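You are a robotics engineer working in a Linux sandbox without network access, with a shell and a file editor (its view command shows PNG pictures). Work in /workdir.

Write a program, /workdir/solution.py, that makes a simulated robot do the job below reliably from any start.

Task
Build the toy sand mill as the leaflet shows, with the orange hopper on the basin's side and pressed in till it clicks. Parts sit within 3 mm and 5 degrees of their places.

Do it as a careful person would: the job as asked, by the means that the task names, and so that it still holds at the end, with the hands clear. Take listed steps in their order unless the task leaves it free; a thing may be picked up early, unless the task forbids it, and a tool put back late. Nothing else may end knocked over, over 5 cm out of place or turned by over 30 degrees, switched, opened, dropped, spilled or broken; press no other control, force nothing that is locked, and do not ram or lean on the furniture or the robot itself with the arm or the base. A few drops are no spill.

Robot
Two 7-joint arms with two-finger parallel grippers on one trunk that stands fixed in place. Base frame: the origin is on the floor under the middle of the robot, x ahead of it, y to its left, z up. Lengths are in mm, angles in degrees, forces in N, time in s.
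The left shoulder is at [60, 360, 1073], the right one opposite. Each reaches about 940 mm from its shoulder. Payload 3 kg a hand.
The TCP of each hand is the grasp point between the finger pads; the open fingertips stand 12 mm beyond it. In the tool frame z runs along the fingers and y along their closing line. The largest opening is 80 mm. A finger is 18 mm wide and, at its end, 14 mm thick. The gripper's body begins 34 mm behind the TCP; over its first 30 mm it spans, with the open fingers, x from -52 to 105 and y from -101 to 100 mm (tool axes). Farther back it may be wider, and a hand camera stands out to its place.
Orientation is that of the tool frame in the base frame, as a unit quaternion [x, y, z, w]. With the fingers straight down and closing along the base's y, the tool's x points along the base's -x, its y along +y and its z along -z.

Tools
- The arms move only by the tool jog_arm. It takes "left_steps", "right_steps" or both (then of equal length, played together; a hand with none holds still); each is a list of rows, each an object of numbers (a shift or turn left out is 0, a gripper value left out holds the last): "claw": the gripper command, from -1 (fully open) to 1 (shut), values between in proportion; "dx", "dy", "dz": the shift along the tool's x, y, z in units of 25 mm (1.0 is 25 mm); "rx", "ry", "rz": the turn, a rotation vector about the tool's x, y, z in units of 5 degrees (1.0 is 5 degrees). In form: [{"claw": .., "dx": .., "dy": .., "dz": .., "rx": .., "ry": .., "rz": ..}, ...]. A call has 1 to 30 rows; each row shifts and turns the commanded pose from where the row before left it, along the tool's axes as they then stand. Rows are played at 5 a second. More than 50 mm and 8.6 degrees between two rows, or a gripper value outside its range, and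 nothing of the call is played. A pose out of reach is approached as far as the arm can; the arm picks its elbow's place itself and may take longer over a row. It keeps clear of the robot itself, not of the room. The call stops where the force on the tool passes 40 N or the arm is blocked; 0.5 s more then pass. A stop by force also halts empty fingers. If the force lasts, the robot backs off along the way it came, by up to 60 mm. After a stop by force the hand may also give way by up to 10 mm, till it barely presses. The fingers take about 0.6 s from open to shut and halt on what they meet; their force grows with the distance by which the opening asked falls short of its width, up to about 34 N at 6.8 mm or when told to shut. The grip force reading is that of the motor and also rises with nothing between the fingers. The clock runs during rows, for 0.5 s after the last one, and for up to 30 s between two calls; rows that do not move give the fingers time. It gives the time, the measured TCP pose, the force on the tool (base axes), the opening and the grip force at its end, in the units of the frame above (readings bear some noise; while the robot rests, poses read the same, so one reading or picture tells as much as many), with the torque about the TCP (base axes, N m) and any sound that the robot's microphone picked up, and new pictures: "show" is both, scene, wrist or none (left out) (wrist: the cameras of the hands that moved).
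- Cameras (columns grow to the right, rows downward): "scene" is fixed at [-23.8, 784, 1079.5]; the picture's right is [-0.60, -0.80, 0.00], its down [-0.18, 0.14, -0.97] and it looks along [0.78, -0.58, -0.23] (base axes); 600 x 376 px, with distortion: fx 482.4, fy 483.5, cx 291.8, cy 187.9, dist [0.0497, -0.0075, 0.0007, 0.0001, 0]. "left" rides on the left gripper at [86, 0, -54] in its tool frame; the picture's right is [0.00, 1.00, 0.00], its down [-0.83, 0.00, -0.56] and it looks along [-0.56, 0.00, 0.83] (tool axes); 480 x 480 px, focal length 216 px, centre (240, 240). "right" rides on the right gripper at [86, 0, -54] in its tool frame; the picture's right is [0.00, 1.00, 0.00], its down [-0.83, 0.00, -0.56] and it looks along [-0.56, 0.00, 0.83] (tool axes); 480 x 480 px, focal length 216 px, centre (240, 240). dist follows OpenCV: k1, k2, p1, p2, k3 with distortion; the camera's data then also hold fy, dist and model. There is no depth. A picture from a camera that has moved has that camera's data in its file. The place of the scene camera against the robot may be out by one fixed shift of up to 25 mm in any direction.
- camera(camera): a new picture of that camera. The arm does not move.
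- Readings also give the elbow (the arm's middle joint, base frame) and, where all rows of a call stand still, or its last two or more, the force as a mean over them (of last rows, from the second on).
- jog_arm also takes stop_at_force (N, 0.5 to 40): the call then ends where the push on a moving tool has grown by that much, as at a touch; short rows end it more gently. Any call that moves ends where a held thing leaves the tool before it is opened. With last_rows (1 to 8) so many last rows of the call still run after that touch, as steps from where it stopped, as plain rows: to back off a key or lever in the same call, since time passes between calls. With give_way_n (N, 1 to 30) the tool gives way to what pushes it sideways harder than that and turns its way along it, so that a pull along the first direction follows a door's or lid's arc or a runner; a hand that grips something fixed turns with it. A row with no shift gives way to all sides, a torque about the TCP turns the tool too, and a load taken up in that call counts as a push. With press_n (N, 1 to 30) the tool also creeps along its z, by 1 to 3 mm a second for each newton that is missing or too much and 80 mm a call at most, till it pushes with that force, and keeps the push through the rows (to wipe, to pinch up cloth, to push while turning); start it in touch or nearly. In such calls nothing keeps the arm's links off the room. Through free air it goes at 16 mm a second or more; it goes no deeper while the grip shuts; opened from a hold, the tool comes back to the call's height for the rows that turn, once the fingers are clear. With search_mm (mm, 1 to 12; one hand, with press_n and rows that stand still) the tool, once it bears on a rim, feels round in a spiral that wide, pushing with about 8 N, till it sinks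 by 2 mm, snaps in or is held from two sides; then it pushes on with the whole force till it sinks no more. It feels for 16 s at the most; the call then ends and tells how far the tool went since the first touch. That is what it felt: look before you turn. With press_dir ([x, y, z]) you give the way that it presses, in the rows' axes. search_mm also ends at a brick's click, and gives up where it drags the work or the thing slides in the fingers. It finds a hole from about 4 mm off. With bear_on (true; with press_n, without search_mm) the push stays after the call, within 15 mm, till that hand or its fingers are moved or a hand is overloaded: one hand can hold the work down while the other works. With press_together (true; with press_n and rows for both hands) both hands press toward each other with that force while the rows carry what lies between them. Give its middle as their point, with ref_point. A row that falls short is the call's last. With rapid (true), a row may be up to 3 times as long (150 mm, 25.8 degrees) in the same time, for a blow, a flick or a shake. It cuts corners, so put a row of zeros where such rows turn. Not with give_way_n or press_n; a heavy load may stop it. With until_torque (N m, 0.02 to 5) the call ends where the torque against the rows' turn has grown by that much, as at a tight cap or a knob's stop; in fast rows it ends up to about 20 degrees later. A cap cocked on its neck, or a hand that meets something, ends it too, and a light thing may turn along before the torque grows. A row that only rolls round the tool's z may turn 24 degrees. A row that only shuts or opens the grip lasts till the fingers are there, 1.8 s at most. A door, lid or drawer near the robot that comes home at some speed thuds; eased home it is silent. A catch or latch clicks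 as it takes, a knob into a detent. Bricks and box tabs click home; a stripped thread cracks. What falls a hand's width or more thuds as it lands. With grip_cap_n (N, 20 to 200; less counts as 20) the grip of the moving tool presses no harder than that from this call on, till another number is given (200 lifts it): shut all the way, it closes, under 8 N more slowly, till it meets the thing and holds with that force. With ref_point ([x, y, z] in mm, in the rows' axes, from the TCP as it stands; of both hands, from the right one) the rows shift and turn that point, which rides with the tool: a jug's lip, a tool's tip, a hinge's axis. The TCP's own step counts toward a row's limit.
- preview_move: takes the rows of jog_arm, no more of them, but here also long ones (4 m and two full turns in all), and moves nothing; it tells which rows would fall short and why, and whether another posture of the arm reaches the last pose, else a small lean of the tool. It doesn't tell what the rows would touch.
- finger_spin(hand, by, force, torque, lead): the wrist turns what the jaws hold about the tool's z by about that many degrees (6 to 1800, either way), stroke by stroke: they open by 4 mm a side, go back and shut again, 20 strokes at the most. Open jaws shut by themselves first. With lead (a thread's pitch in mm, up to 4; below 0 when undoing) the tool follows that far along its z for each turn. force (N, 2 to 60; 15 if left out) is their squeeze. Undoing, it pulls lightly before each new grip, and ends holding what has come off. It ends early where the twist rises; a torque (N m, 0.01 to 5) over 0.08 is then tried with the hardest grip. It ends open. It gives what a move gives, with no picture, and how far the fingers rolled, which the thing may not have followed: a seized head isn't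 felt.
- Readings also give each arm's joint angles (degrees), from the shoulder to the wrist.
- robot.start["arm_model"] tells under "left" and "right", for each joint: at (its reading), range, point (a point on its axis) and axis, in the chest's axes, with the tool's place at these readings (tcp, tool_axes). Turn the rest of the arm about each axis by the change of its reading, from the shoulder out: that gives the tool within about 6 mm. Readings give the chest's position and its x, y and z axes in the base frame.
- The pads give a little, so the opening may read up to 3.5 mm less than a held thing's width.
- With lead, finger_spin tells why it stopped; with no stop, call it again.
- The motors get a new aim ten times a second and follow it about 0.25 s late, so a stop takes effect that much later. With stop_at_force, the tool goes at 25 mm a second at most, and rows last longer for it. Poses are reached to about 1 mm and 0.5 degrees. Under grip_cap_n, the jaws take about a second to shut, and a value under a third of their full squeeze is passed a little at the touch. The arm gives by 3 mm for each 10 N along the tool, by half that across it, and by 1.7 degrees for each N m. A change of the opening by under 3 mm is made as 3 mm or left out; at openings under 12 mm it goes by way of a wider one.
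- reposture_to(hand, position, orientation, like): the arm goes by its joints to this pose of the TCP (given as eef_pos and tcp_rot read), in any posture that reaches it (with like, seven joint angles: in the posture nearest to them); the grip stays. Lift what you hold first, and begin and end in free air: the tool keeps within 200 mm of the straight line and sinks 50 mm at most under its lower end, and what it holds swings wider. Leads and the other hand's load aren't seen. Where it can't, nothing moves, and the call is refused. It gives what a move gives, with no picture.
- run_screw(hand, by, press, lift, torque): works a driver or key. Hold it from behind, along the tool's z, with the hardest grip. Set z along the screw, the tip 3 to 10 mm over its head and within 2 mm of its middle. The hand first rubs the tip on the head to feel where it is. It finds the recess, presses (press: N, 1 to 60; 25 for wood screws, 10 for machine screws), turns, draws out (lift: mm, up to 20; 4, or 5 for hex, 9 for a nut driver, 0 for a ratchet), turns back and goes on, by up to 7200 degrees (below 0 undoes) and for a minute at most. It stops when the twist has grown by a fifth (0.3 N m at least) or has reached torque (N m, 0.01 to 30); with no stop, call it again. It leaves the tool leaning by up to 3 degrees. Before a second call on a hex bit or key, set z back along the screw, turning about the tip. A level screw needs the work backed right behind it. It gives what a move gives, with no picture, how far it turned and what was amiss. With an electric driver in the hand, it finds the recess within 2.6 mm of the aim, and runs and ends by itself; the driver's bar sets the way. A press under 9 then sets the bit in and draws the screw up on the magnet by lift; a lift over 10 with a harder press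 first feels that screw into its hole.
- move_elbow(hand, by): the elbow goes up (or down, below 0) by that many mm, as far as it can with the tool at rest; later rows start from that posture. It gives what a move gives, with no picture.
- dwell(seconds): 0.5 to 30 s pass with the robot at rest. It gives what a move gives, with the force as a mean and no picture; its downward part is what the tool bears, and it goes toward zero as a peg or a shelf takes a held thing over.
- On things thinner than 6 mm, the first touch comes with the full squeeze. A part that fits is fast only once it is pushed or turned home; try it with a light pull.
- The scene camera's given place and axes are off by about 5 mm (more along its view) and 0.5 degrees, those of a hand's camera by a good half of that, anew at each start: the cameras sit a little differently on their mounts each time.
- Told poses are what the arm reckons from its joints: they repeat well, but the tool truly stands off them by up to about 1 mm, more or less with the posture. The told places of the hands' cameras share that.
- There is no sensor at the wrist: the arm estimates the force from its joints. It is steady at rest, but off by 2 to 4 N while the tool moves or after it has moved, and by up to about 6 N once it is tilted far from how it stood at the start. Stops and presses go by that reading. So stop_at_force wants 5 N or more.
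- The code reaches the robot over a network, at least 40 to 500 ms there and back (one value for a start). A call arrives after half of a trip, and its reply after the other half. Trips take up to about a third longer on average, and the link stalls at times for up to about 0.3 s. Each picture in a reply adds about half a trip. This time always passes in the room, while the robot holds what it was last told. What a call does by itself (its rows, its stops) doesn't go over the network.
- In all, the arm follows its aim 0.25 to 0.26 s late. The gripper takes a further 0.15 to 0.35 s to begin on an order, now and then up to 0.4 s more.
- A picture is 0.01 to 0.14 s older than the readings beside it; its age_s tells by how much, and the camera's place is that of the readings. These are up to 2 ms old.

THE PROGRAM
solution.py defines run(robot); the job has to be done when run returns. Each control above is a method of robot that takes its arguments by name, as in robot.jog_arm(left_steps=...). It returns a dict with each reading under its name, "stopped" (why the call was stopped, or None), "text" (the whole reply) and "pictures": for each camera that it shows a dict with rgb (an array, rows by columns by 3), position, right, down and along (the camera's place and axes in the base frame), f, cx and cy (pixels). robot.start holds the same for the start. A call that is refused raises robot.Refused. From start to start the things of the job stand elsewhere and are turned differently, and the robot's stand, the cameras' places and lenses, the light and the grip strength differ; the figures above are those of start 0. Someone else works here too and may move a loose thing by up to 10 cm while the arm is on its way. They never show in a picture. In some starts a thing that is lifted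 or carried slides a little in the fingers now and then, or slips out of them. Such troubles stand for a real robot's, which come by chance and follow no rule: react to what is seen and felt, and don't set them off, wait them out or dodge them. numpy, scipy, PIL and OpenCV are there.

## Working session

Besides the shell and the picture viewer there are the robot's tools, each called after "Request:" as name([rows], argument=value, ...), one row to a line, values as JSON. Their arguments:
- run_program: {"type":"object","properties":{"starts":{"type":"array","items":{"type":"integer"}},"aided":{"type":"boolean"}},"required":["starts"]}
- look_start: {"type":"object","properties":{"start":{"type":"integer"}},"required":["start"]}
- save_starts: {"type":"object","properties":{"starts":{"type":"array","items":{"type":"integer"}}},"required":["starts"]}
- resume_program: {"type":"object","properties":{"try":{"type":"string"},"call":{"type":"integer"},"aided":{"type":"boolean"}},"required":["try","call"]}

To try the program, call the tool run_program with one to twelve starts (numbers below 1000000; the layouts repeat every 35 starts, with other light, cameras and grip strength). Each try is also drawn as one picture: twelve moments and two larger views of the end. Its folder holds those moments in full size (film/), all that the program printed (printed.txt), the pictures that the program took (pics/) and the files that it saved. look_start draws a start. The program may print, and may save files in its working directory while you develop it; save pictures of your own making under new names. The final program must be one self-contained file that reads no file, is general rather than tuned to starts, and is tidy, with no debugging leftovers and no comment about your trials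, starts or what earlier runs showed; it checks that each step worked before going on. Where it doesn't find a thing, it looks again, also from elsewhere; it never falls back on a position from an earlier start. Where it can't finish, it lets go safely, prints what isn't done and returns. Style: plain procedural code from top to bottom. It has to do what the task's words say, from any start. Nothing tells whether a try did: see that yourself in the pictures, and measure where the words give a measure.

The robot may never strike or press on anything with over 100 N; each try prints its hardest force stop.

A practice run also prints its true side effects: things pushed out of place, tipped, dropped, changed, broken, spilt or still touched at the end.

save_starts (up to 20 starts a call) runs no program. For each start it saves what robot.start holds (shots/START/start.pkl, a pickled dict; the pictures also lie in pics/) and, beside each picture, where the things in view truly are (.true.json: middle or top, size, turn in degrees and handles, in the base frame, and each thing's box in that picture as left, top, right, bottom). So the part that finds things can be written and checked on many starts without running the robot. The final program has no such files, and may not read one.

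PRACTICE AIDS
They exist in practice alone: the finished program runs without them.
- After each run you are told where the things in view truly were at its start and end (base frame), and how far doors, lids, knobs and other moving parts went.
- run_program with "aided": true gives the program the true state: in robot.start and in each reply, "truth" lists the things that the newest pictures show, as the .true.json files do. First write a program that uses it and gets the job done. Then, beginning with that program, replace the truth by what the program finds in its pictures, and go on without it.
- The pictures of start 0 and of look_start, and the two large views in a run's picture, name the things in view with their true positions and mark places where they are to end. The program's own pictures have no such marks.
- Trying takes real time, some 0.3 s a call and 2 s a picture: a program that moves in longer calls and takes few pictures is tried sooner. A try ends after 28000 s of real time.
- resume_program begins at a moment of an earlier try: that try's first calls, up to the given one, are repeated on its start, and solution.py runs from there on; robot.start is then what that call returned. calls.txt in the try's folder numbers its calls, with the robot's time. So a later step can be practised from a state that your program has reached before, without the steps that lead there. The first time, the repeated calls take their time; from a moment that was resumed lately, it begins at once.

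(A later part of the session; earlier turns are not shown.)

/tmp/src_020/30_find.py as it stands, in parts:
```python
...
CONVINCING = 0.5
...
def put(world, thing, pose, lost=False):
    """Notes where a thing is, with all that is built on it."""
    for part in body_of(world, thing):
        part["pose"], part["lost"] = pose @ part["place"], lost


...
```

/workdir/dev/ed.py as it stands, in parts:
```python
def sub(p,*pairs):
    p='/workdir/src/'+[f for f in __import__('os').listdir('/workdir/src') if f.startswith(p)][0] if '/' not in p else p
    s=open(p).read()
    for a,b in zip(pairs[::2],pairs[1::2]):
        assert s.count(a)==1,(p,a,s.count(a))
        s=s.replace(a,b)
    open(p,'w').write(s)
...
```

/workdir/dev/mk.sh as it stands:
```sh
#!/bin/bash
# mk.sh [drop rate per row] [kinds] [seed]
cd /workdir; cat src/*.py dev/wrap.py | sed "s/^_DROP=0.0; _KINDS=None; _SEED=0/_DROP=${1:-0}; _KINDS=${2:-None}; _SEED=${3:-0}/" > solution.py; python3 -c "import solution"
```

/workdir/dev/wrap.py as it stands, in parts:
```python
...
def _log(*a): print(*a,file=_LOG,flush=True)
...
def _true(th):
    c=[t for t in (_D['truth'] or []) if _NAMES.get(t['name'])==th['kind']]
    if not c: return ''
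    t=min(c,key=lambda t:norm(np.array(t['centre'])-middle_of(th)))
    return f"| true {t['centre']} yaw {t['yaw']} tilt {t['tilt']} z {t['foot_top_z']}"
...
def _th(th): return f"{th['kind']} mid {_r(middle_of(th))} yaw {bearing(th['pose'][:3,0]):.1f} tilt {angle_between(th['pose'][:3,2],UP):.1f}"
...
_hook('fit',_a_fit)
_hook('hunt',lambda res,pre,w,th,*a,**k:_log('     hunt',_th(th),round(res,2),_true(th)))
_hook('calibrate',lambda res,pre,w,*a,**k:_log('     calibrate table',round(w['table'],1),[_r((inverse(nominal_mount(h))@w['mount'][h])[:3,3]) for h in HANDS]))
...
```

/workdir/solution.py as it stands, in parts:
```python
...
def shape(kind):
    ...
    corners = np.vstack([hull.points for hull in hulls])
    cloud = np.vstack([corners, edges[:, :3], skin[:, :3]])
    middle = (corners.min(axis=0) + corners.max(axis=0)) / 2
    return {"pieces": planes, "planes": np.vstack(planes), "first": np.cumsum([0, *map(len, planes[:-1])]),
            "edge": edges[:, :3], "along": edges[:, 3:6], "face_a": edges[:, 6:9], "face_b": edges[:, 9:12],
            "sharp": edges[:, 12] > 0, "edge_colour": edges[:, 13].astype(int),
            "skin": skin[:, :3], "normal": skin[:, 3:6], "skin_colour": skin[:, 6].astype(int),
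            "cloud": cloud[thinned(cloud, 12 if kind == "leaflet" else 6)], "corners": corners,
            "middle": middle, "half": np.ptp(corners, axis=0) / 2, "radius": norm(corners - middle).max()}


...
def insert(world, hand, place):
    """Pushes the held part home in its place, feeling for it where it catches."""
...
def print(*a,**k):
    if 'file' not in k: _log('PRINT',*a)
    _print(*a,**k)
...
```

```bash
cd /workdir && cat src/30_find.py src/40_arm.py
```

```text
# ---------------------------------------------------------------- finding things

CELL = 4
WORKSPACE = (280, -720, 1240, 900)
CONVINCING = 0.5


def evidence(views, colour, height, area):
    """A map of a level plane, indexed by x and y: how much the views agree that it has a colour there."""
    size = (int((area[3] - area[1]) / CELL), int((area[2] - area[0]) / CELL))
    plane = np.array([[0, CELL, area[0]], [CELL, 0, area[1]], [0, 0, height], [0, 0, 1]], float)
    x, y = area[0] + CELL * np.arange(size[1])[:, None], area[1] + CELL * np.arange(size[0])
    votes, voters = np.zeros(size[::-1], np.float32), np.full(size[::-1], 0.3, np.float32)
    for view in views:
        lens = np.array([[view["f"], 0, view["centre"][0]], [0, view["f"], view["centre"][1]], [0, 0, 1]])
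        to_pixels = lens @ (inverse(view["camera"]) @ plane)[:3]
        if "tinted" not in view:
            view["tinted"] = view["maps"][:BLACK].max(axis=0)
        own, tinted, free = (
            cv2.warpPerspective(image, to_pixels, size, flags=cv2.WARP_INVERSE_MAP | cv2.INTER_LINEAR)
            / np.float32(255) for image in (view["maps"][colour], view["tinted"], view["free"]))
        eye, along = view["camera"][:3, 3], view["camera"][:3, 2]
        ahead = (x - eye[0]) * along[0] + (y - eye[1]) * along[1] + (height - eye[2]) * along[2]
        free *= (ahead > 40) & (ahead < 750)
        votes += free * own
        voters += free * (1 - 0.7 * np.maximum(tinted - own, 0))
    return votes / voters


def probes(kind, rest):
    """Points that tell a resting thing from its surroundings: place, colour and weight."""
    form, random = shape(kind), np.random.default_rng(0)
    points, normals = carry(rest, form["skin"]), form["normal"] @ rest[:3, :3].T
    colours = form["skin_colour"]
    if kind == "bridge":
        colours = np.where((normals[:, 2] > 0.5) & (points[:, 2] > 20), BRIGHT, WHITE)
    used = np.unique(colours[colours != WHITE])
    rows = []
    for colour in used:
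        own = random.permutation(np.flatnonzero(colours == colour))
        around = points[own] + 9 * normals[own]
        if kind in ("bridge", "leaflet"):
            around = points[own] + 14 * unit(np.cross(normals[own], random.normal(size=(len(own), 3))))
        around = around[(KDTree(points[own]).query(around)[0] > 6) & (around[:, 2] > 0)]
        groups = [(points[own] - normals[own], 1.0), (around, -0.8)]
        if kind == "bridge" and rest[2, 2] > 0.9:
            holes = carry(rest, np.vstack([ring(5, 52, x, count=6) for x in (HOPPER_X, FLAG_X)]))
            solid = KDTree(holes).query(points[own])[0] > 9
            groups = [(points[own[solid]], 1.5), (around, -0.7), (holes, -0.7)]
        for group, weight in groups:
            group = group[:72 // len(used)]
            rows += [(point, colour, weight / len(group) / len(used)) for point in group]
    return rows


def sweep(world, thing, rest, views, area, layers, count):
    """The best scores and poses for a thing resting somewhere in the area; layers keeps the evidence."""
    kind, table, marks = thing["kind"], world["table"], probes(thing["kind"], rest)
    points = np.array([point for point, _, _ in marks])
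    border = 1 + int(norm(points[:, :2]).max() / CELL)
    maps = []
    for point, colour, weight in marks:
        key = (colour, CELL * round((table + point[2]) / CELL))
        if key not in layers:
            layers[key] = evidence(views, *key, area)
        maps.append(np.pad(layers[key] * np.float32(weight), border))
    rows, columns = np.array(maps[0].shape) - 2 * border
    is_round = kind in ("hopper", "strainer", "ball") and abs(rest[2, 2]) > 0.99
    yaws = [0] if is_round else range(-60, 61, 2) if kind == "leaflet" else range(0, 360, 10)
    scores = np.zeros((len(yaws), rows, columns), np.float32)
    for score, yaw in zip(scores, yaws):
        cells = border + np.round(carry(turn("z", yaw), points)[:, :2] / CELL).astype(int)
        for layer, (i, j) in zip(maps, cells):
            score += layer[i:i + rows, j:j + columns]
    best = []
    for _ in range(40):
        k, i, j = np.unravel_index(scores.argmax(), scores.shape)
        if len(best) == count or scores[k, i, j] < 0.08:
            break
        pose = shift(area[0] + CELL * i, area[1] + CELL * j, table) @ turn("z", yaws[k]) @ rest
        if not overlaps(world, thing, pose):
            best.append((float(scores[k, i, j]), pose))
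        alike = np.abs((np.array(yaws) - yaws[k] + 90) % 180 - 90) < 25
        scores[alike, max(i - 6, 0):i + 7, max(j - 6, 0):j + 7] = -1
    return [(score, pose) for score, pose in best if score > 0.5 * best[0][0]]


def nearest_views(views, thing, count=5):
    middle = middle_of(thing)
    return sorted(views, key=lambda view: norm(view["camera"][:3, 3] - middle)
                  + 1000 * (sample(view["free"], project(view, middle[None]))[0] < 250))[:count]


def body_of(world, thing):
    """A thing and all that moves with it."""
    return world["mill"] if thing["kind"] == "base" else [thing]


def put(world, thing, pose, lost=False):
    """Notes where a thing is, with all that is built on it."""
    for part in body_of(world, thing):
        part["pose"], part["lost"] = pose @ part["place"], lost


def overlaps(world, thing, pose):
    """Whether a thing would stand inside another one or behind the leaflet's face."""
    points = carry(pose, shape(thing["kind"])["cloud"])
    for other in others_than(world, *body_of(world, thing)):
        local = carry(inverse(other["pose"]), points)
        if other["kind"] == "leaflet":
            local = carry(inverse(SHEET), local)
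            if np.mean(local[:, 0] > np.where(np.abs(local[:, 1]) < 220, 0, 150)) > 0.15:
                return True
        elif norm(local).min() < 130 and np.mean(depth_in(shape(other["kind"])["pieces"], local) > -2) > 0.3:
            return True
    return False


def try_out(world, thing, views, candidates, slack):
    """Fits a thing from the most promising of some scored poses. Returns each one's merit, likeness and pose."""
    trials, body = [], body_of(world, thing)
    for score, pose in sorted(candidates, key=lambda candidate: -candidate[0])[:10]:
        centre = shift(*carry(pose, shape(thing["kind"])["middle"]))
        for yaw in (0, 180) if thing["kind"] in ("bridge", "base") or pose[2, 2] < 0.99 else (0,):
            put(world, thing, centre @ turn("z", yaw) @ inverse(centre) @ pose)
            near = nearest_views(views, thing)
            fit(world, body, near, slack, (12, 9, 7, 5, 4, 3, 2))
            if not overlaps(world, thing, thing["pose"]):
                match = likeness(world, body, near)
                trials.append((match + 0.5 * score, match, thing["pose"]))
    return trials


def hunt(world, thing, views, area=WORKSPACE, fallen=False):
    """Searches the views for a thing. It is noted at its likeliest place, but stays lost unless that convinces."""
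    kind, layers, trials = thing["kind"], {}, [(0.4, 0, thing["pose"])]
    rounds = [(rests(kind)[:1], 5, ON_TABLE)]
    if fallen and kind != "base":
        rounds = [(rests(kind), 3, LYING), (tumbles(kind), 1, ANYHOW)]
        due, _, place = STEPS[len(world["mill"]) - 1]
        seats = [raised(world["mill"][0]["pose"] @ place, height) for height in (0, 10) if kind == due]
        trials += try_out(world, thing, views, [(0.5, pose) for pose in [thing["pose"], *seats]], ANYHOW)
    for poses, count, slack in rounds:
        candidates = [found for pose in poses for found in sweep(world, thing, pose, views, area, layers, count)]
        if kind == "leaflet":
            trials += [(1 + score, 2 * score, pose) for score, pose in candidates]
        else:
            trials += try_out(world, thing, views, candidates, slack)
        if max(match for _, match, _ in trials) > 0.7:
            break
    _, match, pose = max(trials, key=lambda trial: trial[0])
    put(world, thing, pose, lost=match < CONVINCING)
    return match


def guess_table(views):
    """The table's height to a few millimetres: that at which the views agree best on the mill's base."""
    def agreement(height):
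        yellow = evidence(views, COLOURS.index("yellow"), height + PLATE_TOP, WORKSPACE)
        return (cv2.blur(yellow ** 4, (45, 45)) - 0.5 * cv2.blur(yellow, (45, 45))).max()
    top = min(view["camera"][2, 3] for view in views)
    return max(np.arange(top - 480, top - 200, 4), key=agreement)


# ---------------------------------------------------------------- arms

def forward(arm, joints):
    """For rows of joint angles: the tool's axes and place and each joint's axis and place, from the chest."""
    spin, offset = np.tile(np.eye(3), (len(joints), 1, 1)), np.zeros((len(joints), 3))
    axes, points = [], []
    for k, (axis, point) in enumerate(zip(np.array(arm["axis"]), np.array(arm["point"]))):
        axes.append(spin @ axis)
        points.append(spin @ point + offset)
        spin = spin @ Rotation.from_rotvec(np.radians(joints[:, k:k + 1] - arm["at"][k]) * axis).as_matrix()
        offset = points[-1] - spin @ point
    return (spin @ np.array(arm["tool_axes"]).T, spin @ np.array(arm["tcp"]) + offset,
            np.stack(axes, axis=1), np.stack(points, axis=1))


def shoulder(world, hand):
    return world["chest"] + world["arm"][hand]["point"][0]


def postures(world, hand, poses):
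    """Elbow-up joint angles for tool poses, and their strain, which is infinite out of reach."""
    arm, poses = world["arm"][hand], np.array(poses)
    low, high = np.array(arm["range"], float).T + [[8], [-8]]
    low[3], low[4], high[4] = 42, -110, 110
    joints = np.tile([0.0, 25, 0, 105, 0, 55, 0], (len(poses), 1))
    out = poses[:, :3, 3] - 200 * poses[:, :3, 2] - shoulder(world, hand)
    heading = np.degrees(np.arctan2(out[:, 1], out[:, 0]))
    yaw = np.degrees(np.arctan2(-poses[:, 1, 0] - poses[:, 0, 1], poses[:, 1, 1] - poses[:, 0, 0]))
    joints[:, 0], joints[:, 6] = -SIDE[hand] * heading, SIDE[hand] * (yaw - heading)
    moving = [0, 1, 3, 4, 5, 6]
    for _ in range(12):
        spin, place, axes, points = forward(arm, joints)
        turning = Rotation.from_matrix(poses[:, :3, :3] @ spin.transpose(0, 2, 1)).as_rotvec()
        error = np.c_[(poses[:, :3, 3] - world["chest"] - place) / 400, turning]
        slopes = np.concatenate([np.cross(axes, place[:, None] - points) / 400, axes], axis=2)[:, moving]
        step = np.linalg.solve(slopes @ slopes.transpose(0, 2, 1) + 1e-3 * np.eye(6), slopes @ error[..., None])
        joints[:, moving] += np.degrees(step[..., 0]).clip(-25, 25)
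        joints[:, :6] = joints[:, :6].clip(low[:6], high[:6])
    joints[:, 6] -= 360 * np.round((joints[:, 6] - (low[6] + high[6]) / 2) / 360)
    room = np.minimum(joints - low, high - joints)
    strain = np.sum(np.maximum(1 - room / 20, 0) ** 2, axis=1) + np.maximum(1 - joints[:, 5] / 20, 0) ** 2
    strain[(norm(error) > 0.003) | (joints[:, 5] < 6) | (room[:, 6] < 0)] = np.inf
    return joints, strain


def tool_pose(world, hand):
    pose = shift(*world["reading"][hand + "_eef_pos"])
    pose[:3, :3] = Rotation.from_quat(world["reading"][hand + "_tcp_rot"]).as_matrix()
    return pose


def opening_of(world, hand):
    return world["reading"][hand + "_width"]


def check_hold(world, hand):
    thing, squeeze = world["held"], world["reading"][hand + "_finger_force"]
    if thing and (opening_of(world, hand) < 0.5 * thing["width"] - 1 or squeeze < 8):
        thing["pose"], thing["lost"], world["held"] = tool_pose(world, hand) @ thing["in_hand"], True, None
        raise Setback(f"the {NAMES[thing['kind']]} slipped out of the fingers")


def jog(world, hand, goals=(), step=40, spin=8, opening=None, still=0, **options):
    """Moves the tool in straight lines through the goals. Returns why it was stopped, or None."""
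    marks = [world["aim"][hand]]
    for goal in goals:
        distance, angle = gap(marks[-1], goal)
        count = max(1, int(np.ceil(max(distance / step, angle / spin))))
        marks += [blend(marks[-1], goal, (k + 1) / count) for k in range(count)]
    marks += [marks[-1]] * still
    rows = []
    for a, b in zip(marks, marks[1:]):
        change = inverse(a) @ b
        numbers = np.r_[change[:3, 3] / 25, np.degrees(rotvec(change)) / 5].round(6)
        rows.append(dict(zip(("dx", "dy", "dz", "rx", "ry", "rz"), numbers.tolist())))
        if opening is not None:
            rows[-1]["claw"] = float(np.clip(1 - opening / 40, -1, 1))
    for first in range(0, len(rows), 30):
        world["reading"] = world["robot"].jog_arm(**{hand + "_steps": rows[first:first + 30]}, **options)
        aim, reached = marks[min(first + 30, len(rows))], tool_pose(world, hand)
        distance, angle = gap(aim, reached)
        # Rows count from the commanded pose, which the readings only tell to about a millimetre.
        on_course = not world["reading"]["stopped"] and distance < 2 and angle < 1
        world["aim"][hand] = blend(aim, reached, 0.3 * bool(len(goals))) if on_course else reached
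        check_hold(world, hand)
        if world["reading"]["stopped"]:
            return world["reading"]["stopped"]
    return None


def set_fingers(world, hand, opening):
    for _ in range(3):
        if not jog(world, hand, opening=opening, still=3):
            break


def straighten(world, hand):
    """Brings the elbow back up where turning the tool has let it wander."""
    pose = world["aim"][hand]
    joints, strain = postures(world, hand, [pose])
    if np.isfinite(strain[0]) and np.abs(joints[0] - world["reading"][hand + "_joint angles"]).max() > 10:
        try:
            world["reading"] = world["robot"].reposture_to(
                hand=hand, position=pose[:3, 3].tolist(), like=joints[0].tolist(),
                orientation=Rotation.from_matrix(pose[:3, :3]).as_quat().tolist())
        except world["robot"].Refused:
            return
        world["aim"][hand] = tool_pose(world, hand) if world["reading"]["stopped"] else pose
        check_hold(world, hand)


def arc(world, hand, goal):
    """Tool poses from the present one to a goal, with all joints turning evenly."""
    now, then = world["reading"][hand + "_joint angles"], postures(world, hand, [goal])[0][0]
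    count = 2 + int(max(gap(world["aim"][hand], goal)[0] / 30, norm(then - now) / 6.5))
    poses = np.tile(np.eye(4), (count, 1, 1))
    poses[:, :3, :3], places, _, _ = forward(world["arm"][hand], np.linspace(now, then, count))
    poses[:, :3, 3] = world["chest"] + places
    poses[0], poses[-1] = world["aim"][hand], goal
    return poses
```

```bash
cd /workdir && bash dev/mk.sh 1 "['flag']" 2 && python3 -c "import ast;ast.parse(open('solution.py').read())" && grep -n "^_DROP" solution.py
```

```text
1771:_DROP=1; _KINDS=['flag']; _SEED=2
```

Request:
run_program(starts=[135,138,139,140], aided=true)

```text
start 135: the program ran to its end; ended at 964 s after 417 calls; force stops 0; side effects: none; picture: runs/023_start135/film.png
truly, at the start (base frame, mm): yellow mill base middle [551.0, 185.0, 750.0], turned -75.0 degrees; blue side frame middle [533.0, 397.0, 773.0], turned -4.0 degrees; blue side frame middle [734.0, 350.0, 773.0], turned -116.0 degrees; red paddle wheel middle [498.0, 517.0, 772.0], turned -32.0 degrees; green side frame middle [862.0, 231.0, 785.0], turned -143.0 degrees; green side frame middle [790.0, 228.0, 785.0], turned 147.0 degrees; red paddle wheel middle [700.0, 117.0, 772.0], turned 132.0 degrees; white bridge middle [773.0, 548.0, 764.0], turned -147.0 degrees; purple strainer middle [728.0, -58.0, 755.0], turned 145.0 degrees; pink flag middle [628.0, 512.0, 781.0], turned -53.0 degrees; orange hopper middle [858.0, 322.0, 765.0], turned -77.0 degrees; tennis ball middle [868.0, 10.0, 775.0], turned 78.0 degrees; black trinket dish middle [868.0, 10.0, 748.0], turned -102.0 degrees
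truly, at the end (base frame, mm): yellow mill base middle [550.0, 185.0, 750.0], turned -75.0 degrees; blue side frame middle [514.0, 207.0, 787.0], turned 104.0 degrees; blue side frame middle [570.0, 222.0, 787.0], turned -76.0 degrees; red paddle wheel middle [542.0, 216.0, 888.0], turned 105.0 degrees; green side frame middle [514.0, 208.0, 859.0], turned -76.0 degrees; green side frame middle [570.0, 222.0, 859.0], turned 104.0 degrees; red paddle wheel middle [542.0, 214.0, 804.0], turned 105.0 degrees; white bridge middle [541.0, 218.0, 922.0], turned -75.0 degrees; purple strainer middle [548.0, 194.0, 996.0], turned 152.0 degrees; pink flag middle [535.0, 240.0, 980.0], turned -76.0 degrees; orange hopper middle [548.0, 194.0, 962.0], turned -72.0 degrees
Setback: the green frame slid in the fingers
Setback: the flag slipped out of the fingers

start 138: the program ran to its end; ended at 774 s after 396 calls; force stops 0; side effects: none; picture: runs/023_start138/film.png
truly, at the start (base frame, mm): yellow mill base middle [579.0, 4.0, 746.0], turned -143.0 degrees; blue side frame middle [827.0, 134.0, 769.0], turned 4.0 degrees; blue side frame middle [586.0, 340.0, 769.0], turned 46.0 degrees; red paddle wheel middle [771.0, 395.0, 767.0], turned 139.0 degrees; green side frame middle [771.0, 63.0, 781.0], turned -171.0 degrees; green side frame middle [586.0, 140.0, 781.0], turned 42.0 degrees; red paddle wheel middle [588.0, -281.0, 767.0], turned 67.0 degrees; white bridge middle [721.0, 233.0, 760.0], turned 27.0 degrees; purple strainer middle [742.0, -262.0, 751.0], turned -101.0 degrees; pink flag middle [611.0, 257.0, 777.0], turned -177.0 degrees; orange hopper middle [522.0, -162.0, 761.0], turned 178.0 degrees; tennis ball middle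 [794.0, -152.0, 771.0], turned 92.0 degrees; black trinket dish middle [794.0, -152.0, 744.0], turned -88.0 degrees
truly, at the end (base frame, mm): yellow mill base middle [578.0, 5.0, 746.0], turned -143.0 degrees; blue side frame middle [585.0, 47.0, 783.0], turned 37.0 degrees; blue side frame middle [620.0, 0.0, 783.0], turned 37.0 degrees; red paddle wheel middle [603.0, 23.0, 883.0], turned 37.0 degrees; green side frame middle [620.0, 0.0, 855.0], turned -143.0 degrees; green side frame middle [585.0, 46.0, 855.0], turned 37.0 degrees; red paddle wheel middle [602.0, 23.0, 799.0], turned 37.0 degrees; white bridge middle [605.0, 24.0, 918.0], turned -143.0 degrees; purple strainer middle [585.0, 10.0, 992.0], turned -97.0 degrees; pink flag middle [623.0, 38.0, 976.0], turned -141.0 degrees; orange hopper middle [585.0, 9.0, 958.0], turned -177.0 degrees
Setback: the flag slipped out of the fingers
Setback: the flag slipped out of the fingers

start 139: the program ran to its end; ended at 916 s after 449 calls; force stops 0; side effects: none; picture: runs/023_start139/film.png
truly, at the start (base frame, mm): yellow mill base middle [794.0, 269.0, 753.0], turned -19.0 degrees; blue side frame middle [670.0, 394.0, 776.0], turned 28.0 degrees; blue side frame middle [592.0, 325.0, 776.0], turned -165.0 degrees; red paddle wheel middle [619.0, 216.0, 774.0], turned -69.0 degrees; green side frame middle [633.0, -233.0, 788.0], turned -146.0 degrees; green side frame middle [612.0, -103.0, 788.0], turned 33.0 degrees; red paddle wheel middle [621.0, -446.0, 774.0], turned 7.0 degrees; white bridge middle [813.0, 2.0, 766.0], turned -74.0 degrees; purple strainer middle [732.0, -359.0, 757.0], turned 16.0 degrees; pink flag middle [516.0, 87.0, 783.0],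 turned -92.0 degrees; orange hopper middle [709.0, -6.0, 767.0], turned 68.0 degrees; tennis ball middle [805.0, -185.0, 777.0], turned 95.0 degrees; black trinket dish middle [805.0, -185.0, 750.0], turned -85.0 degrees
truly, at the end (base frame, mm): yellow mill base middle [794.0, 268.0, 753.0], turned -19.0 degrees; blue side frame middle [755.0, 251.0, 790.0], turned -18.0 degrees; red paddle wheel middle [765.0, 278.0, 806.0], turned -19.0 degrees; green side frame middle [756.0, 251.0, 862.0], turned -18.0 degrees; green side frame middle [775.0, 305.0, 862.0], turned -19.0 degrees; red paddle wheel middle [765.0, 278.0, 890.0], turned -19.0 degrees; white bridge middle [763.0, 279.0, 924.0], turned -19.0 degrees; purple strainer middle [786.0, 271.0, 998.0], turned 18.0 degrees; pink flag middle [741.0, 287.0, 982.0], turned -20.0 degrees; orange hopper middle [786.0, 271.0, 964.0], turned 80.0 degrees
Setback: the paddle wheel left its place
Setback: the orange hopper slipped out of the fingers
Setback: the flag slipped out of the fingers
Setback: the flag slipped out of the fingers

start 140: the program ran to its end; ended at 708 s after 399 calls; force stops 0; side effects: none; picture: runs/023_start140/film.png
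truly, at the start (base frame, mm): yellow mill base middle [808.0, 330.0, 751.0], turned -61.0 degrees; blue side frame middle [600.0, 361.0, 774.0], turned 28.0 degrees; blue side frame middle [638.0, 447.0, 774.0], turned -122.0 degrees; red paddle wheel middle [782.0, 635.0, 773.0], turned -153.0 degrees; green side frame middle [558.0, 128.0, 786.0], turned -36.0 degrees; green side frame middle [715.0, 173.0, 786.0], turned 22.0 degrees; red paddle wheel middle [776.0, -210.0, 773.0], turned -55.0 degrees; white bridge middle [558.0, 519.0, 765.0], turned -163.0 degrees; purple strainer middle [821.0, 155.0, 756.0], turned -134.0 degrees; pink flag middle [663.0, 385.0, 782.0], turned 49.0 degrees; orange hopper middle [633.0, -44.0, 766.0], turned 10.0 degrees; tennis ball middle [863.0, 25.0, 776.0], turned 118.0 degrees
truly, at the end (base frame, mm): yellow mill base middle [809.0, 330.0, 751.0], turned -61.0 degrees; blue side frame middle [769.0, 344.0, 788.0], turned 118.0 degrees; blue side frame middle [819.0, 372.0, 788.0], turned -61.0 degrees; red paddle wheel middle [794.0, 357.0, 805.0], turned 119.0 degrees; green side frame middle [769.0, 344.0, 860.0], turned 119.0 degrees; green side frame middle [819.0, 372.0, 860.0], turned -61.0 degrees; red paddle wheel middle [794.0, 358.0, 889.0], turned -60.0 degrees; white bridge middle [793.0, 361.0, 923.0], turned -60.0 degrees; purple strainer middle [805.0, 339.0, 997.0], turned -132.0 degrees; pink flag middle [781.0, 381.0, 981.0], turned -61.0 degrees; orange hopper middle [805.0, 339.0, 963.0], turned 14.0 degrees
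Setback: the flag slipped out of the fingers
```

```bash
cd /workdir && cp -r src /tmp/src_023 && cat src/*.py > solution.py && awk 'length>120{print FILENAME": "FNR": "length}' solution.py; python3 -m pyflakes solution.py 2>&1 | head; python3 - <<'E'
import ast,re
s=open('/workdir/solution.py').read(); t=ast.parse(s)
names=[n.name for n in t.body if isinstance(n,(ast.FunctionDef,ast.ClassDef))]
for n in t.body:
    if isinstance(n,ast.Assign):
        for x in ast.walk(n.targets[0]):
            if isinstance(x,ast.Name): names.append(x.id)
for n in names:
    if len(re.findall(r'\b'+n+r'\b',s))<2: print('unused',n)
# unused locals/args
for f in ast.walk(t):
    if isinstance(f,ast.FunctionDef):
        loads={x.id for x in ast.walk(f) if isinstance(x,ast.Name) and isinstance(x.ctx,ast.Load)}
        st={x.id for x in ast.walk(f) if isinstance(x,ast.Name) and isinstance(x.ctx,ast.Store)}|{a.arg for a in f.args.args}
        u=st-loads-{'_'}
        if u: print(f.name,u)
for k in sorted(set(re.findall(r'"(\w+)":',s))):
    if len(re.findall(r'"'+k+r'"',s))<2: print('key',k)
E
grep -n "#" solution.py | grep -v -- "-----"; grep -n -i -E "truth|open\(|pickle|start [0-9]|trial" solution.py
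```

```text
python3.13: No module named pyflakes
unused run
key _steps
key half
107:# A colour's lowest and highest hue and its least saturation.
126:# The leaflet's steps: a part, what bears it, and its place in the base's frame, which lies amid
127:# the base's pegs with x toward the basin.
139:# How a part can lie when it has fallen over: its tilt, and the side toward which it fell.
144:# The leaflet's sheet and its coloured drawings: colour, to the left of the middle, up the sheet, radius.
341:# Points on the black pad's outline, y counted from the pad's face, each with its outward direction.
900:        # Rows count from the commanded pose, which the readings only tell to about a millimetre.
1514:    # From this close the flag's pole hides its pennant, and the hand's shadow its foot.
1648:    # The flag's socket overhangs the bridge's legs, so a push on it would tip the bridge.
648:        best = max(best, (likeness(world, [thing], views), thing["pose"]), key=lambda trial: trial[0])
775:    trials, body = [], body_of(world, thing)
784:                trials.append((match + 0.5 * score, match, thing["pose"]))
785:    return trials
790:    kind, layers, trials = thing["kind"], {}, [(0.4, 0, thing["pose"])]
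796:        trials += try_out(world, thing, views, [(0.5, pose) for pose in [thing["pose"], *seats]], ANYHOW)
800:            trials += [(1 + score, 2 * score, pose) for score, pose in candidates]
802:            trials += try_out(world, thing, views, candidates, slack)
803:        if max(match for _, match, _ in trials) > 0.7:
805:    _, match, pose = max(trials, key=lambda trial: trial[0])
```

```bash
cd /workdir && python3 - <<'E'
import sys,re; sys.path.insert(0,'dev')
from ed import *
sub('10',''' "half": np.ptp(corners, axis=0) / 2,''','')
sub('30','''    put(world, thing, pose, lost=match < CONVINCING)
    return match
''','''    put(world, thing, pose, lost=match < CONVINCING)
''')
for f in ('src/20_vision.py','src/30_find.py'):
    s=open(f).read(); s=re.sub(r'\btrials\b','results',s); s=re.sub(r'\btrial\b','result',s); open(f,'w').write(s)
sub('dev/wrap.py',"_log('     hunt',_th(th),round(res,2),_true(th))","_log('     hunt',_th(th),'LOST' if th['lost'] else 'found',_true(th))")
E
grep -n "hunt(" src/*.py | grep -v "^src/30.*def"; grep -n "'half'\|\"half\"" dev/*.py | head -3; cat src/*.py > solution.py; awk 'length>120' solution.py; python3 -c "import solution"; wc solution.py
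```

```text
src/60_task.py:139:                hunt(world, thing, views)
src/60_task.py:149:            hunt(world, thing, views)
src/60_task.py:194:            hunt(world, thing, views + look_over(world), fallen=True)
src/60_task.py:199:            hunt(world, thing, views, (x - 220, y - 220, x + 220, y + 220), fallen=True)
 1754 10955 87704 solution.py
```

Request:
run_program(starts=[200,201,202,203,204,205,206,207,208,209,210,211])

```text
start 200: the program ran to its end; ended at 557 s after 291 calls; force stops 0; side effects: none; picture: runs/024_start200/film.png
truly, at the start (base frame, mm): yellow mill base middle [675.0, 125.0, 748.0], turned -76.0 degrees; blue side frame middle [554.0, 286.0, 771.0], turned -160.0 degrees; blue side frame middle [700.0, 427.0, 771.0], turned -22.0 degrees; red paddle wheel middle [740.0, 516.0, 769.0], turned 7.0 degrees; green side frame middle [755.0, -285.0, 783.0], turned 78.0 degrees; green side frame middle [608.0, -170.0, 783.0], turned 116.0 degrees; red paddle wheel middle [501.0, -256.0, 769.0], turned -58.0 degrees; white bridge middle [791.0, 293.0, 761.0], turned 47.0 degrees; purple strainer middle [628.0, -25.0, 752.0], turned 137.0 degrees; pink flag middle [826.0, 399.0, 778.0], turned -58.0 degrees; orange hopper middle [808.0, 43.0, 762.0], turned -171.0 degrees; tennis ball middle [759.0, -122.0, 772.0], turned 48.0 degrees; black trinket dish middle [759.0, -122.0, 745.0], turned -132.0 degrees
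truly, at the end (base frame, mm): yellow mill base middle [676.0, 125.0, 748.0], turned -77.0 degrees; blue side frame middle [697.0, 162.0, 785.0], turned -77.0 degrees; blue side frame middle [641.0, 149.0, 785.0], turned -76.0 degrees; red paddle wheel middle [670.0, 156.0, 801.0], turned -77.0 degrees; green side frame middle [641.0, 149.0, 857.0], turned 104.0 degrees; green side frame middle [697.0, 162.0, 857.0], turned 103.0 degrees; red paddle wheel middle [670.0, 155.0, 885.0], turned -77.0 degrees; white bridge middle [669.0, 158.0, 919.0], turned -77.0 degrees; purple strainer middle [674.0, 133.0, 993.0], turned 133.0 degrees; pink flag middle [663.0, 180.0, 977.0], turned -77.0 degrees; orange hopper middle [675.0, 133.0, 959.0], turned -164.0 degrees

start 201: the program ran to its end; ended at 556 s after 286 calls; force stops 0; side effects: none; picture: runs/024_start201/film.png
truly, at the start (base frame, mm): yellow mill base middle [710.0, 55.0, 750.0], turned 7.0 degrees; blue side frame middle [594.0, 118.0, 773.0], turned 15.0 degrees; blue side frame middle [507.0, -24.0, 773.0], turned 170.0 degrees; red paddle wheel middle [533.0, 238.0, 771.0], turned -46.0 degrees; green side frame middle [645.0, -183.0, 785.0], turned 139.0 degrees; green side frame middle [775.0, -245.0, 785.0], turned 81.0 degrees; red paddle wheel middle [678.0, -320.0, 771.0], turned 175.0 degrees; white bridge middle [684.0, 195.0, 764.0], turned -158.0 degrees; purple strainer middle [781.0, -86.0, 755.0], turned 115.0 degrees; pink flag middle [467.0, 379.0, 781.0], turned 170.0 degrees; orange hopper middle [532.0, -103.0, 765.0], turned -4.0 degrees
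truly, at the end (base frame, mm): yellow mill base middle [710.0, 55.0, 750.0], turned 6.0 degrees; blue side frame middle [682.0, 23.0, 787.0], turned 6.0 degrees; blue side frame middle [676.0, 81.0, 787.0], turned -174.0 degrees; red paddle wheel middle [679.0, 52.0, 803.0], turned -174.0 degrees; green side frame middle [682.0, 23.0, 859.0], turned -174.0 degrees; green side frame middle [676.0, 81.0, 859.0], turned 6.0 degrees; red paddle wheel middle [679.0, 52.0, 887.0], turned -174.0 degrees; white bridge middle [676.0, 52.0, 922.0], turned 6.0 degrees; purple strainer middle [701.0, 54.0, 996.0], turned 107.0 degrees; pink flag middle [653.0, 49.0, 980.0], turned 7.0 degrees; orange hopper middle [701.0, 54.0, 962.0], turned 2.0 degrees

start 202: the program ran to its end; ended at 698 s after 358 calls; force stops 0; side effects: none; picture: runs/024_start202/film.png
truly, at the start (base frame, mm): yellow mill base middle [771.0, -166.0, 747.0], turned 166.0 degrees; blue side frame middle [943.0, 324.0, 770.0], turned -64.0 degrees; blue side frame middle [623.0, -43.0, 770.0], turned 104.0 degrees; red paddle wheel middle [849.0, 32.0, 768.0], turned -116.0 degrees; green side frame middle [515.0, -164.0, 782.0], turned -61.0 degrees; green side frame middle [656.0, -245.0, 782.0], turned -1.0 degrees; red paddle wheel middle [520.0, -275.0, 768.0], turned -168.0 degrees; white bridge middle [771.0, 212.0, 760.0], turned 36.0 degrees; purple strainer middle [695.0, -356.0, 751.0], turned 88.0 degrees; pink flag middle [596.0, 170.0, 777.0], turned -168.0 degrees; orange hopper middle [671.0, 35.0, 761.0], turned 110.0 degrees; tennis ball middle [909.0, -345.0, 771.0], turned 55.0 degrees
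truly, at the end (base frame, mm): yellow mill base middle [771.0, -165.0, 747.0], turned 167.0 degrees; blue side frame middle [808.0, -144.0, 784.0], turned 167.0 degrees; blue side frame middle [795.0, -200.0, 784.0], turned -13.0 degrees; red paddle wheel middle [802.0, -172.0, 884.0], turned 166.0 degrees; green side frame middle [795.0, -200.0, 856.0], turned -14.0 degrees; green side frame middle [809.0, -143.0, 856.0], turned -14.0 degrees; red paddle wheel middle [801.0, -171.0, 800.0], turned 166.0 degrees; white bridge middle [805.0, -172.0, 918.0], turned 166.0 degrees; purple strainer middle [781.0, -167.0, 992.0], turned 84.0 degrees; pink flag middle [828.0, -178.0, 976.0], turned 167.0 degrees; orange hopper middle [781.0, -166.0, 958.0], turned 108.0 degrees
Setback: the blue frame stands a little elsewhere

start 203: the program ran to its end; ended at 669 s after 366 calls; force stops 0; side effects: none; picture: runs/024_start203/film.png
truly, at the start (base frame, mm): yellow mill base middle [746.0, -43.0, 749.0], turned 17.0 degrees; blue side frame middle [505.0, 17.0, 772.0], turned -92.0 degrees; blue side frame middle [464.0, 382.0, 772.0], turned 51.0 degrees; red paddle wheel middle [559.0, 191.0, 770.0], turned 124.0 degrees; green side frame middle [460.0, -25.0, 784.0], turned 109.0 degrees; green side frame middle [602.0, 21.0, 784.0], turned -121.0 degrees; red paddle wheel middle [593.0, -366.0, 770.0], turned -169.0 degrees; white bridge middle [782.0, 201.0, 762.0], turned -139.0 degrees; purple strainer middle [605.0, -240.0, 753.0], turned -19.0 degrees; pink flag middle [638.0, 339.0, 779.0], turned 73.0 degrees; orange hopper middle [733.0, -180.0, 763.0], turned 168.0 degrees; tennis ball middle [780.0, -306.0, 773.0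], turned 99.0 degrees; black trinket dish middle [780.0, -306.0, 746.0], turned -81.0 degrees
truly, at the end (base frame, mm): yellow mill base middle [746.0, -42.0, 749.0], turned 17.0 degrees; blue side frame middle [725.0, -79.0, 786.0], turned 17.0 degrees; blue side frame middle [708.0, -24.0, 786.0], turned 18.0 degrees; red paddle wheel middle [717.0, -52.0, 802.0], turned -163.0 degrees; green side frame middle [708.0, -24.0, 858.0], turned 18.0 degrees; green side frame middle [725.0, -79.0, 858.0], turned 18.0 degrees; red paddle wheel middle [716.0, -51.0, 886.0], turned -162.0 degrees; white bridge middle [714.0, -52.0, 920.0], turned 18.0 degrees; purple strainer middle [738.0, -45.0, 995.0], turned -21.0 degrees; pink flag middle [693.0, -60.0, 978.0], turned 18.0 degrees; orange hopper middle [738.0, -45.0, 961.0], turned 172.0 degrees
Setback: the blue frame slipped out of the fingers

start 204: the program ran to its end; ended at 604 s after 314 calls; force stops 0; side effects: none; picture: runs/024_start204/film.png
truly, at the start (base frame, mm): yellow mill base middle [603.0, 257.0, 745.0], turned -26.0 degrees; blue side frame middle [482.0, 598.0, 768.0], turned 15.0 degrees; blue side frame middle [569.0, 410.0, 768.0], turned 21.0 degrees; red paddle wheel middle [566.0, 535.0, 767.0], turned -151.0 degrees; green side frame middle [611.0, 107.0, 780.0], turned 24.0 degrees; green side frame middle [557.0, -178.0, 780.0], turned -114.0 degrees; red paddle wheel middle [812.0, 170.0, 767.0], turned -148.0 degrees; white bridge middle [725.0, 544.0, 759.0], turned 69.0 degrees; purple strainer middle [700.0, -36.0, 750.0], turned 15.0 degrees; pink flag middle [440.0, 456.0, 776.0], turned -53.0 degrees; orange hopper middle [769.0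, 305.0, 760.0], turned -95.0 degrees; tennis ball middle [822.0, -68.0, 770.0], turned 117.0 degrees; black trinket dish middle [822.0, -68.0, 743.0], turned -63.0 degrees
truly, at the end (base frame, mm): yellow mill base middle [607.0, 260.0, 745.0], turned -25.0 degrees; blue side frame middle [566.0, 247.0, 782.0], turned 155.0 degrees; blue side frame middle [591.0, 300.0, 782.0], turned -25.0 degrees; red paddle wheel middle [579.0, 273.0, 798.0], turned 155.0 degrees; green side frame middle [567.0, 247.0, 854.0], turned -25.0 degrees; green side frame middle [591.0, 300.0, 854.0], turned 155.0 degrees; red paddle wheel middle [579.0, 273.0, 882.0], turned 155.0 degrees; white bridge middle [576.0, 275.0, 917.0], turned -25.0 degrees; purple strainer middle [599.0, 265.0, 991.0], turned 8.0 degrees; pink flag middle [555.0, 284.0, 975.0], turned -25.0 degrees; orange hopper middle [599.0, 264.0, 957.0], turned -89.0 degrees

start 205: the program ran to its end; ended at 523 s after 290 calls; force stops 0; side effects: none; picture: runs/024_start205/film.png
truly, at the start (base frame, mm): yellow mill base middle [551.0, 185.0, 757.0], turned -75.0 degrees; blue side frame middle [533.0, 397.0, 780.0], turned -4.0 degrees; blue side frame middle [734.0, 350.0, 780.0], turned -116.0 degrees; red paddle wheel middle [498.0, 517.0, 779.0], turned -32.0 degrees; green side frame middle [862.0, 231.0, 792.0], turned -143.0 degrees; green side frame middle [790.0, 228.0, 792.0], turned 147.0 degrees; red paddle wheel middle [700.0, 117.0, 779.0], turned 132.0 degrees; white bridge middle [773.0, 548.0, 771.0], turned -147.0 degrees; purple strainer middle [728.0, -58.0, 762.0], turned 145.0 degrees; pink flag middle [628.0, 512.0, 788.0], turned -53.0 degrees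; orange hopper middle [858.0, 322.0, 772.0], turned -77.0 degrees; tennis ball middle [868.0, 10.0, 782.0], turned 78.0 degrees; black trinket dish middle [868.0, 10.0, 755.0], turned -102.0 degrees
truly, at the end (base frame, mm): yellow mill base middle [550.0, 185.0, 757.0], turned -76.0 degrees; blue side frame middle [514.0, 209.0, 794.0], turned -76.0 degrees; blue side frame middle [571.0, 223.0, 794.0], turned -76.0 degrees; red paddle wheel middle [542.0, 215.0, 894.0], turned -76.0 degrees; green side frame middle [514.0, 209.0, 866.0], turned -76.0 degrees; green side frame middle [571.0, 223.0, 866.0], turned 104.0 degrees; red paddle wheel middle [542.0, 216.0, 810.0], turned 104.0 degrees; white bridge middle [542.0, 219.0, 929.0], turned -76.0 degrees; purple strainer middle [547.0, 195.0, 1003.0], turned 146.0 degrees; pink flag middle [536.0, 241.0, 987.0], turned -76.0 degrees; orange hopper middle [548.0, 194.0, 969.0], turned -83.0 degrees
Setback: the green frame slid in the fingers

start 206: the program ran to its end; ended at 704 s after 305 calls; force stops 0; side effects: none; picture: runs/024_start206/film.png
truly, at the start (base frame, mm): yellow mill base middle [559.0, 179.0, 754.0], turned -5.0 degrees; blue side frame middle [494.0, 434.0, 777.0], turned -65.0 degrees; blue side frame middle [429.0, 196.0, 777.0], turned -118.0 degrees; red paddle wheel middle [421.0, 310.0, 775.0], turned -166.0 degrees; green side frame middle [461.0, -10.0, 789.0], turned -76.0 degrees; green side frame middle [677.0, 210.0, 789.0], turned -96.0 degrees; red paddle wheel middle [579.0, -211.0, 775.0], turned 160.0 degrees; white bridge middle [589.0, 375.0, 767.0], turned 106.0 degrees; purple strainer middle [741.0, 139.0, 758.0], turned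 -88.0 degrees; pink flag middle [672.0, 334.0, 784.0], turned -102.0 degrees; orange hopper middle [650.0, 16.0, 768.0], turned 120.0 degrees; tennis ball middle [787.0, -206.0, 778.0], turned 90.0 degrees; black trinket dish middle [787.0, -206.0, 751.0], turned -90.0 degrees; sand mill leaflet middle [947.0, 207.0, 874.0], turned -87.0 degrees
truly, at the end (base frame, mm): yellow mill base middle [559.0, 179.0, 754.0], turned -6.0 degrees; blue side frame middle [525.0, 153.0, 791.0], turned 174.0 degrees; blue side frame middle [531.0, 211.0, 791.0], turned 173.0 degrees; red paddle wheel middle [528.0, 182.0, 891.0], turned 173.0 degrees; green side frame middle [531.0, 211.0, 863.0], turned -6.0 degrees; green side frame middle [524.0, 153.0, 863.0], turned 173.0 degrees; red paddle wheel middle [528.0, 183.0, 807.0], turned 174.0 degrees; white bridge middle [525.0, 182.0, 925.0], turned -7.0 degrees; purple strainer middle [550.0, 179.0, 999.0], turned -90.0 degrees; pink flag middle [502.0, 185.0, 983.0], turned -6.0 degrees; orange hopper middle [549.0, 179.0, 965.0], turned 120.0 degrees
Setback: the purple strainer left its place

start 207: the program ran to its end; ended at 607 s after 327 calls; force stops 0; side effects: none; picture: runs/024_start207/film.png
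truly, at the start (base frame, mm): yellow mill base middle [671.0, 118.0, 750.0], turned 120.0 degrees; blue side frame middle [478.0, 46.0, 773.0], turned 49.0 degrees; blue side frame middle [464.0, -39.0, 773.0], turned 162.0 degrees; red paddle wheel middle [557.0, 373.0, 771.0], turned 63.0 degrees; green side frame middle [569.0, -65.0, 785.0], turned 64.0 degrees; green side frame middle [651.0, -63.0, 785.0], turned 138.0 degrees; red paddle wheel middle [610.0, -300.0, 771.0], turned -108.0 degrees; white bridge middle [764.0, -57.0, 763.0], turned -22.0 degrees; purple strainer middle [527.0, -164.0, 754.0], turned 171.0 degrees; pink flag middle [718.0, 337.0, 780.0], turned 43.0 degrees; orange hopper middle [448.0, -337.0, 764.0], turned 54.0 degrees; tennis ball middle [758.0, -399.0, 774.0], turned 53.0 degrees; black trinket dish middle [758.0, -399.0, 747.0], turned -127.0 degrees
truly, at the end (base frame, mm): yellow mill base middle [671.0, 119.0, 750.0], turned 120.0 degrees; blue side frame middle [662.0, 77.0, 787.0], turned 120.0 degrees; blue side frame middle [712.0, 106.0, 787.0], turned 120.0 degrees; red paddle wheel middle [688.0, 91.0, 887.0], turned 120.0 degrees; green side frame middle [713.0, 106.0, 859.0], turned -60.0 degrees; green side frame middle [663.0, 77.0, 859.0], turned 120.0 degrees; red paddle wheel middle [687.0, 92.0, 803.0], turned -60.0 degrees; white bridge middle [689.0, 89.0, 921.0], turned 120.0 degrees; purple strainer middle [677.0, 111.0, 995.0], turned -169.0 degrees; pink flag middle [700.0, 69.0, 979.0], turned 120.0 degrees; orange hopper middle [677.0, 111.0, 961.0], turned 57.0 degrees
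Setback: the blue frame slipped out of the fingers
Setback: the hand was stopped on its way up

start 208: the program ran to its end; ended at 496 s after 288 calls; force stops 0; side effects: none; picture: runs/024_start208/film.png
truly, at the start (base frame, mm): yellow mill base middle [579.0, 5.0, 748.0], turned -142.0 degrees; blue side frame middle [827.0, 135.0, 771.0], turned 4.0 degrees; blue side frame middle [586.0, 340.0, 771.0], turned 46.0 degrees; red paddle wheel middle [771.0, 395.0, 769.0], turned 139.0 degrees; green side frame middle [771.0, 64.0, 783.0], turned -171.0 degrees; green side frame middle [586.0, 140.0, 783.0], turned 42.0 degrees; red paddle wheel middle [588.0, -281.0, 769.0], turned 67.0 degrees; white bridge middle [721.0, 234.0, 761.0], turned 27.0 degrees; purple strainer middle [742.0, -262.0, 752.0], turned -101.0 degrees; pink flag middle [611.0, 257.0, 778.0], turned -177.0 degrees; orange hopper middle [522.0, -161.0, 762.0], turned 178.0 degrees; tennis ball middle [794.0, -152.0, 772.0], turned 92.0 degrees; black trinket dish middle [794.0, -152.0, 745.0], turned -88.0 degrees; sand mill leaflet middle [1015.0, 7.0, 868.0], turned -95.0 degrees
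truly, at the end (base frame, mm): yellow mill base middle [578.0, 6.0, 748.0], turned -143.0 degrees; blue side frame middle [586.0, 48.0, 785.0], turned 37.0 degrees; blue side frame middle [621.0, 2.0, 785.0], turned 37.0 degrees; red paddle wheel middle [604.0, 25.0, 885.0], turned 38.0 degrees; green side frame middle [621.0, 2.0, 857.0], turned -143.0 degrees; green side frame middle [586.0, 48.0, 857.0], turned 37.0 degrees; red paddle wheel middle [604.0, 25.0, 801.0], turned -143.0 degrees; white bridge middle [606.0, 27.0, 919.0], turned -142.0 degrees; purple strainer middle [586.0, 11.0, 994.0], turned -146.0 degrees; pink flag middle [624.0, 41.0, 977.0], turned -141.0 degrees; orange hopper middle [586.0, 11.0, 960.0], turned 175.0 degrees

start 209: the program ran to its end; ended at 623 s after 337 calls; force stops 0; side effects: none; picture: runs/024_start209/film.png
truly, at the start (base frame, mm): yellow mill base middle [794.0, 269.0, 744.0], turned -19.0 degrees; blue side frame middle [670.0, 394.0, 767.0], turned 28.0 degrees; blue side frame middle [592.0, 325.0, 767.0], turned -165.0 degrees; red paddle wheel middle [619.0, 216.0, 765.0], turned -69.0 degrees; green side frame middle [633.0, -233.0, 779.0], turned -146.0 degrees; green side frame middle [612.0, -103.0, 779.0], turned 33.0 degrees; red paddle wheel middle [621.0, -446.0, 765.0], turned 7.0 degrees; white bridge middle [813.0, 2.0, 758.0], turned -74.0 degrees; purple strainer middle [732.0, -359.0, 749.0], turned 16.0 degrees; pink flag middle [516.0, 87.0, 775.0], turned -92.0 degrees; orange hopper middle [709.0, -6.0, 759.0], turned 68.0 degrees; tennis ball middle [805.0, -185.0, 769.0], turned 95.0 degrees; black trinket dish middle [805.0, -185.0, 742.0], turned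 -85.0 degrees
truly, at the end (base frame, mm): yellow mill base middle [794.0, 268.0, 744.0], turned -19.0 degrees; blue side frame middle [774.0, 306.0, 781.0], turned -19.0 degrees; blue side frame middle [755.0, 251.0, 781.0], turned -19.0 degrees; red paddle wheel middle [764.0, 279.0, 797.0], turned -20.0 degrees; green side frame middle [755.0, 251.0, 853.0], turned -19.0 degrees; green side frame middle [774.0, 306.0, 853.0], turned -19.0 degrees; red paddle wheel middle [765.0, 278.0, 881.0], turned -19.0 degrees; white bridge middle [761.0, 280.0, 916.0], turned -19.0 degrees; purple strainer middle [785.0, 272.0, 990.0], turned 18.0 degrees; pink flag middle [740.0, 287.0, 974.0], turned -20.0 degrees; orange hopper middle [785.0, 271.0, 956.0], turned 35.0 degrees

start 210: the program ran to its end; ended at 542 s after 308 calls; force stops 0; side effects: none; picture: runs/024_start210/film.png
truly, at the start (base frame, mm): yellow mill base middle [808.0, 330.0, 750.0], turned -61.0 degrees; blue side frame middle [600.0, 361.0, 773.0], turned 28.0 degrees; blue side frame middle [638.0, 447.0, 773.0], turned -122.0 degrees; red paddle wheel middle [782.0, 635.0, 771.0], turned -153.0 degrees; green side frame middle [558.0, 128.0, 785.0], turned -36.0 degrees; green side frame middle [714.0, 173.0, 785.0], turned 22.0 degrees; red paddle wheel middle [776.0, -210.0, 771.0], turned -55.0 degrees; white bridge middle [558.0, 519.0, 763.0], turned -163.0 degrees; purple strainer middle [821.0, 155.0, 754.0], turned -134.0 degrees; pink flag middle [663.0, 385.0, 780.0], turned 49.0 degrees; orange hopper middle [633.0, -44.0, 764.0], turned 10.0 degrees; tennis ball middle [863.0, 25.0, 774.0], turned 118.0 degrees; black trinket dish middle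 [863.0, 25.0, 747.0], turned -62.0 degrees
truly, at the end (base frame, mm): yellow mill base middle [809.0, 331.0, 750.0], turned -61.0 degrees; blue side frame middle [769.0, 344.0, 787.0], turned 119.0 degrees; blue side frame middle [820.0, 372.0, 787.0], turned -61.0 degrees; red paddle wheel middle [794.0, 358.0, 803.0], turned 119.0 degrees; green side frame middle [770.0, 344.0, 859.0], turned 119.0 degrees; green side frame middle [820.0, 372.0, 859.0], turned -61.0 degrees; red paddle wheel middle [795.0, 357.0, 887.0], turned -62.0 degrees; white bridge middle [794.0, 361.0, 921.0], turned -62.0 degrees; purple strainer middle [806.0, 339.0, 995.0], turned -135.0 degrees; pink flag middle [783.0, 381.0, 979.0], turned -61.0 degrees; orange hopper middle [806.0, 339.0, 961.0], turned 7.0 degrees

start 211: the program ran to its end; ended at 630 s after 349 calls; force stops 0; side effects: none; picture: runs/024_start211/film.png
truly, at the start (base frame, mm): yellow mill base middle [790.0, 181.0, 752.0], turned -1.0 degrees; blue side frame middle [640.0, 54.0, 775.0], turned 78.0 degrees; blue side frame middle [576.0, 248.0, 775.0], turned -96.0 degrees; red paddle wheel middle [762.0, 472.0, 773.0], turned 113.0 degrees; green side frame middle [709.0, 19.0, 787.0], turned 86.0 degrees; green side frame middle [613.0, 159.0, 787.0], turned -110.0 degrees; red paddle wheel middle [628.0, -128.0, 773.0], turned 116.0 degrees; white bridge middle [557.0, 401.0, 765.0], turned 21.0 degrees; purple strainer middle [737.0, -236.0, 756.0], turned 124.0 degrees; pink flag middle [853.0, 316.0, 782.0], turned -149.0 degrees; orange hopper middle [875.0, 16.0, 766.0], turned 134.0 degrees
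truly, at the end (base frame, mm): yellow mill base middle [790.0, 181.0, 752.0], turned -1.0 degrees; blue side frame middle [758.0, 152.0, 789.0], turned 179.0 degrees; blue side frame middle [759.0, 210.0, 789.0], turned 179.0 degrees; red paddle wheel middle [758.0, 181.0, 889.0], turned -1.0 degrees; green side frame middle [758.0, 152.0, 861.0], turned 179.0 degrees; green side frame middle [759.0, 210.0, 861.0], turned 179.0 degrees; red paddle wheel middle [758.0, 180.0, 805.0], turned -1.0 degrees; white bridge middle [756.0, 181.0, 923.0], turned -1.0 degrees; purple strainer middle [780.0, 180.0, 998.0], turned 117.0 degrees; pink flag middle [732.0, 181.0, 981.0], turned -2.0 degrees; orange hopper middle [781.0, 181.0, 964.0], turned 20.0 degrees
```

```bash
cd /workdir; ls runs/024_start207; grep -c . runs/024_start207/calls.txt; tail -5 runs/024_start207/calls.txt | cut -c1-300; grep -l -i "click" runs/024_start207/* 2>/dev/null; grep -n -i -E "stopp|click" runs/024_start207/calls.txt | cut -c1-250 | head
```

```text
calls.txt
film
film.png
pics
printed.txt
solution.py
327
323 597.6 s jog_arm
324 601.0 s jog_arm
325 602.0 s reposture_to
326 605.2 s jog_arm
327 606.5 s reposture_to
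```

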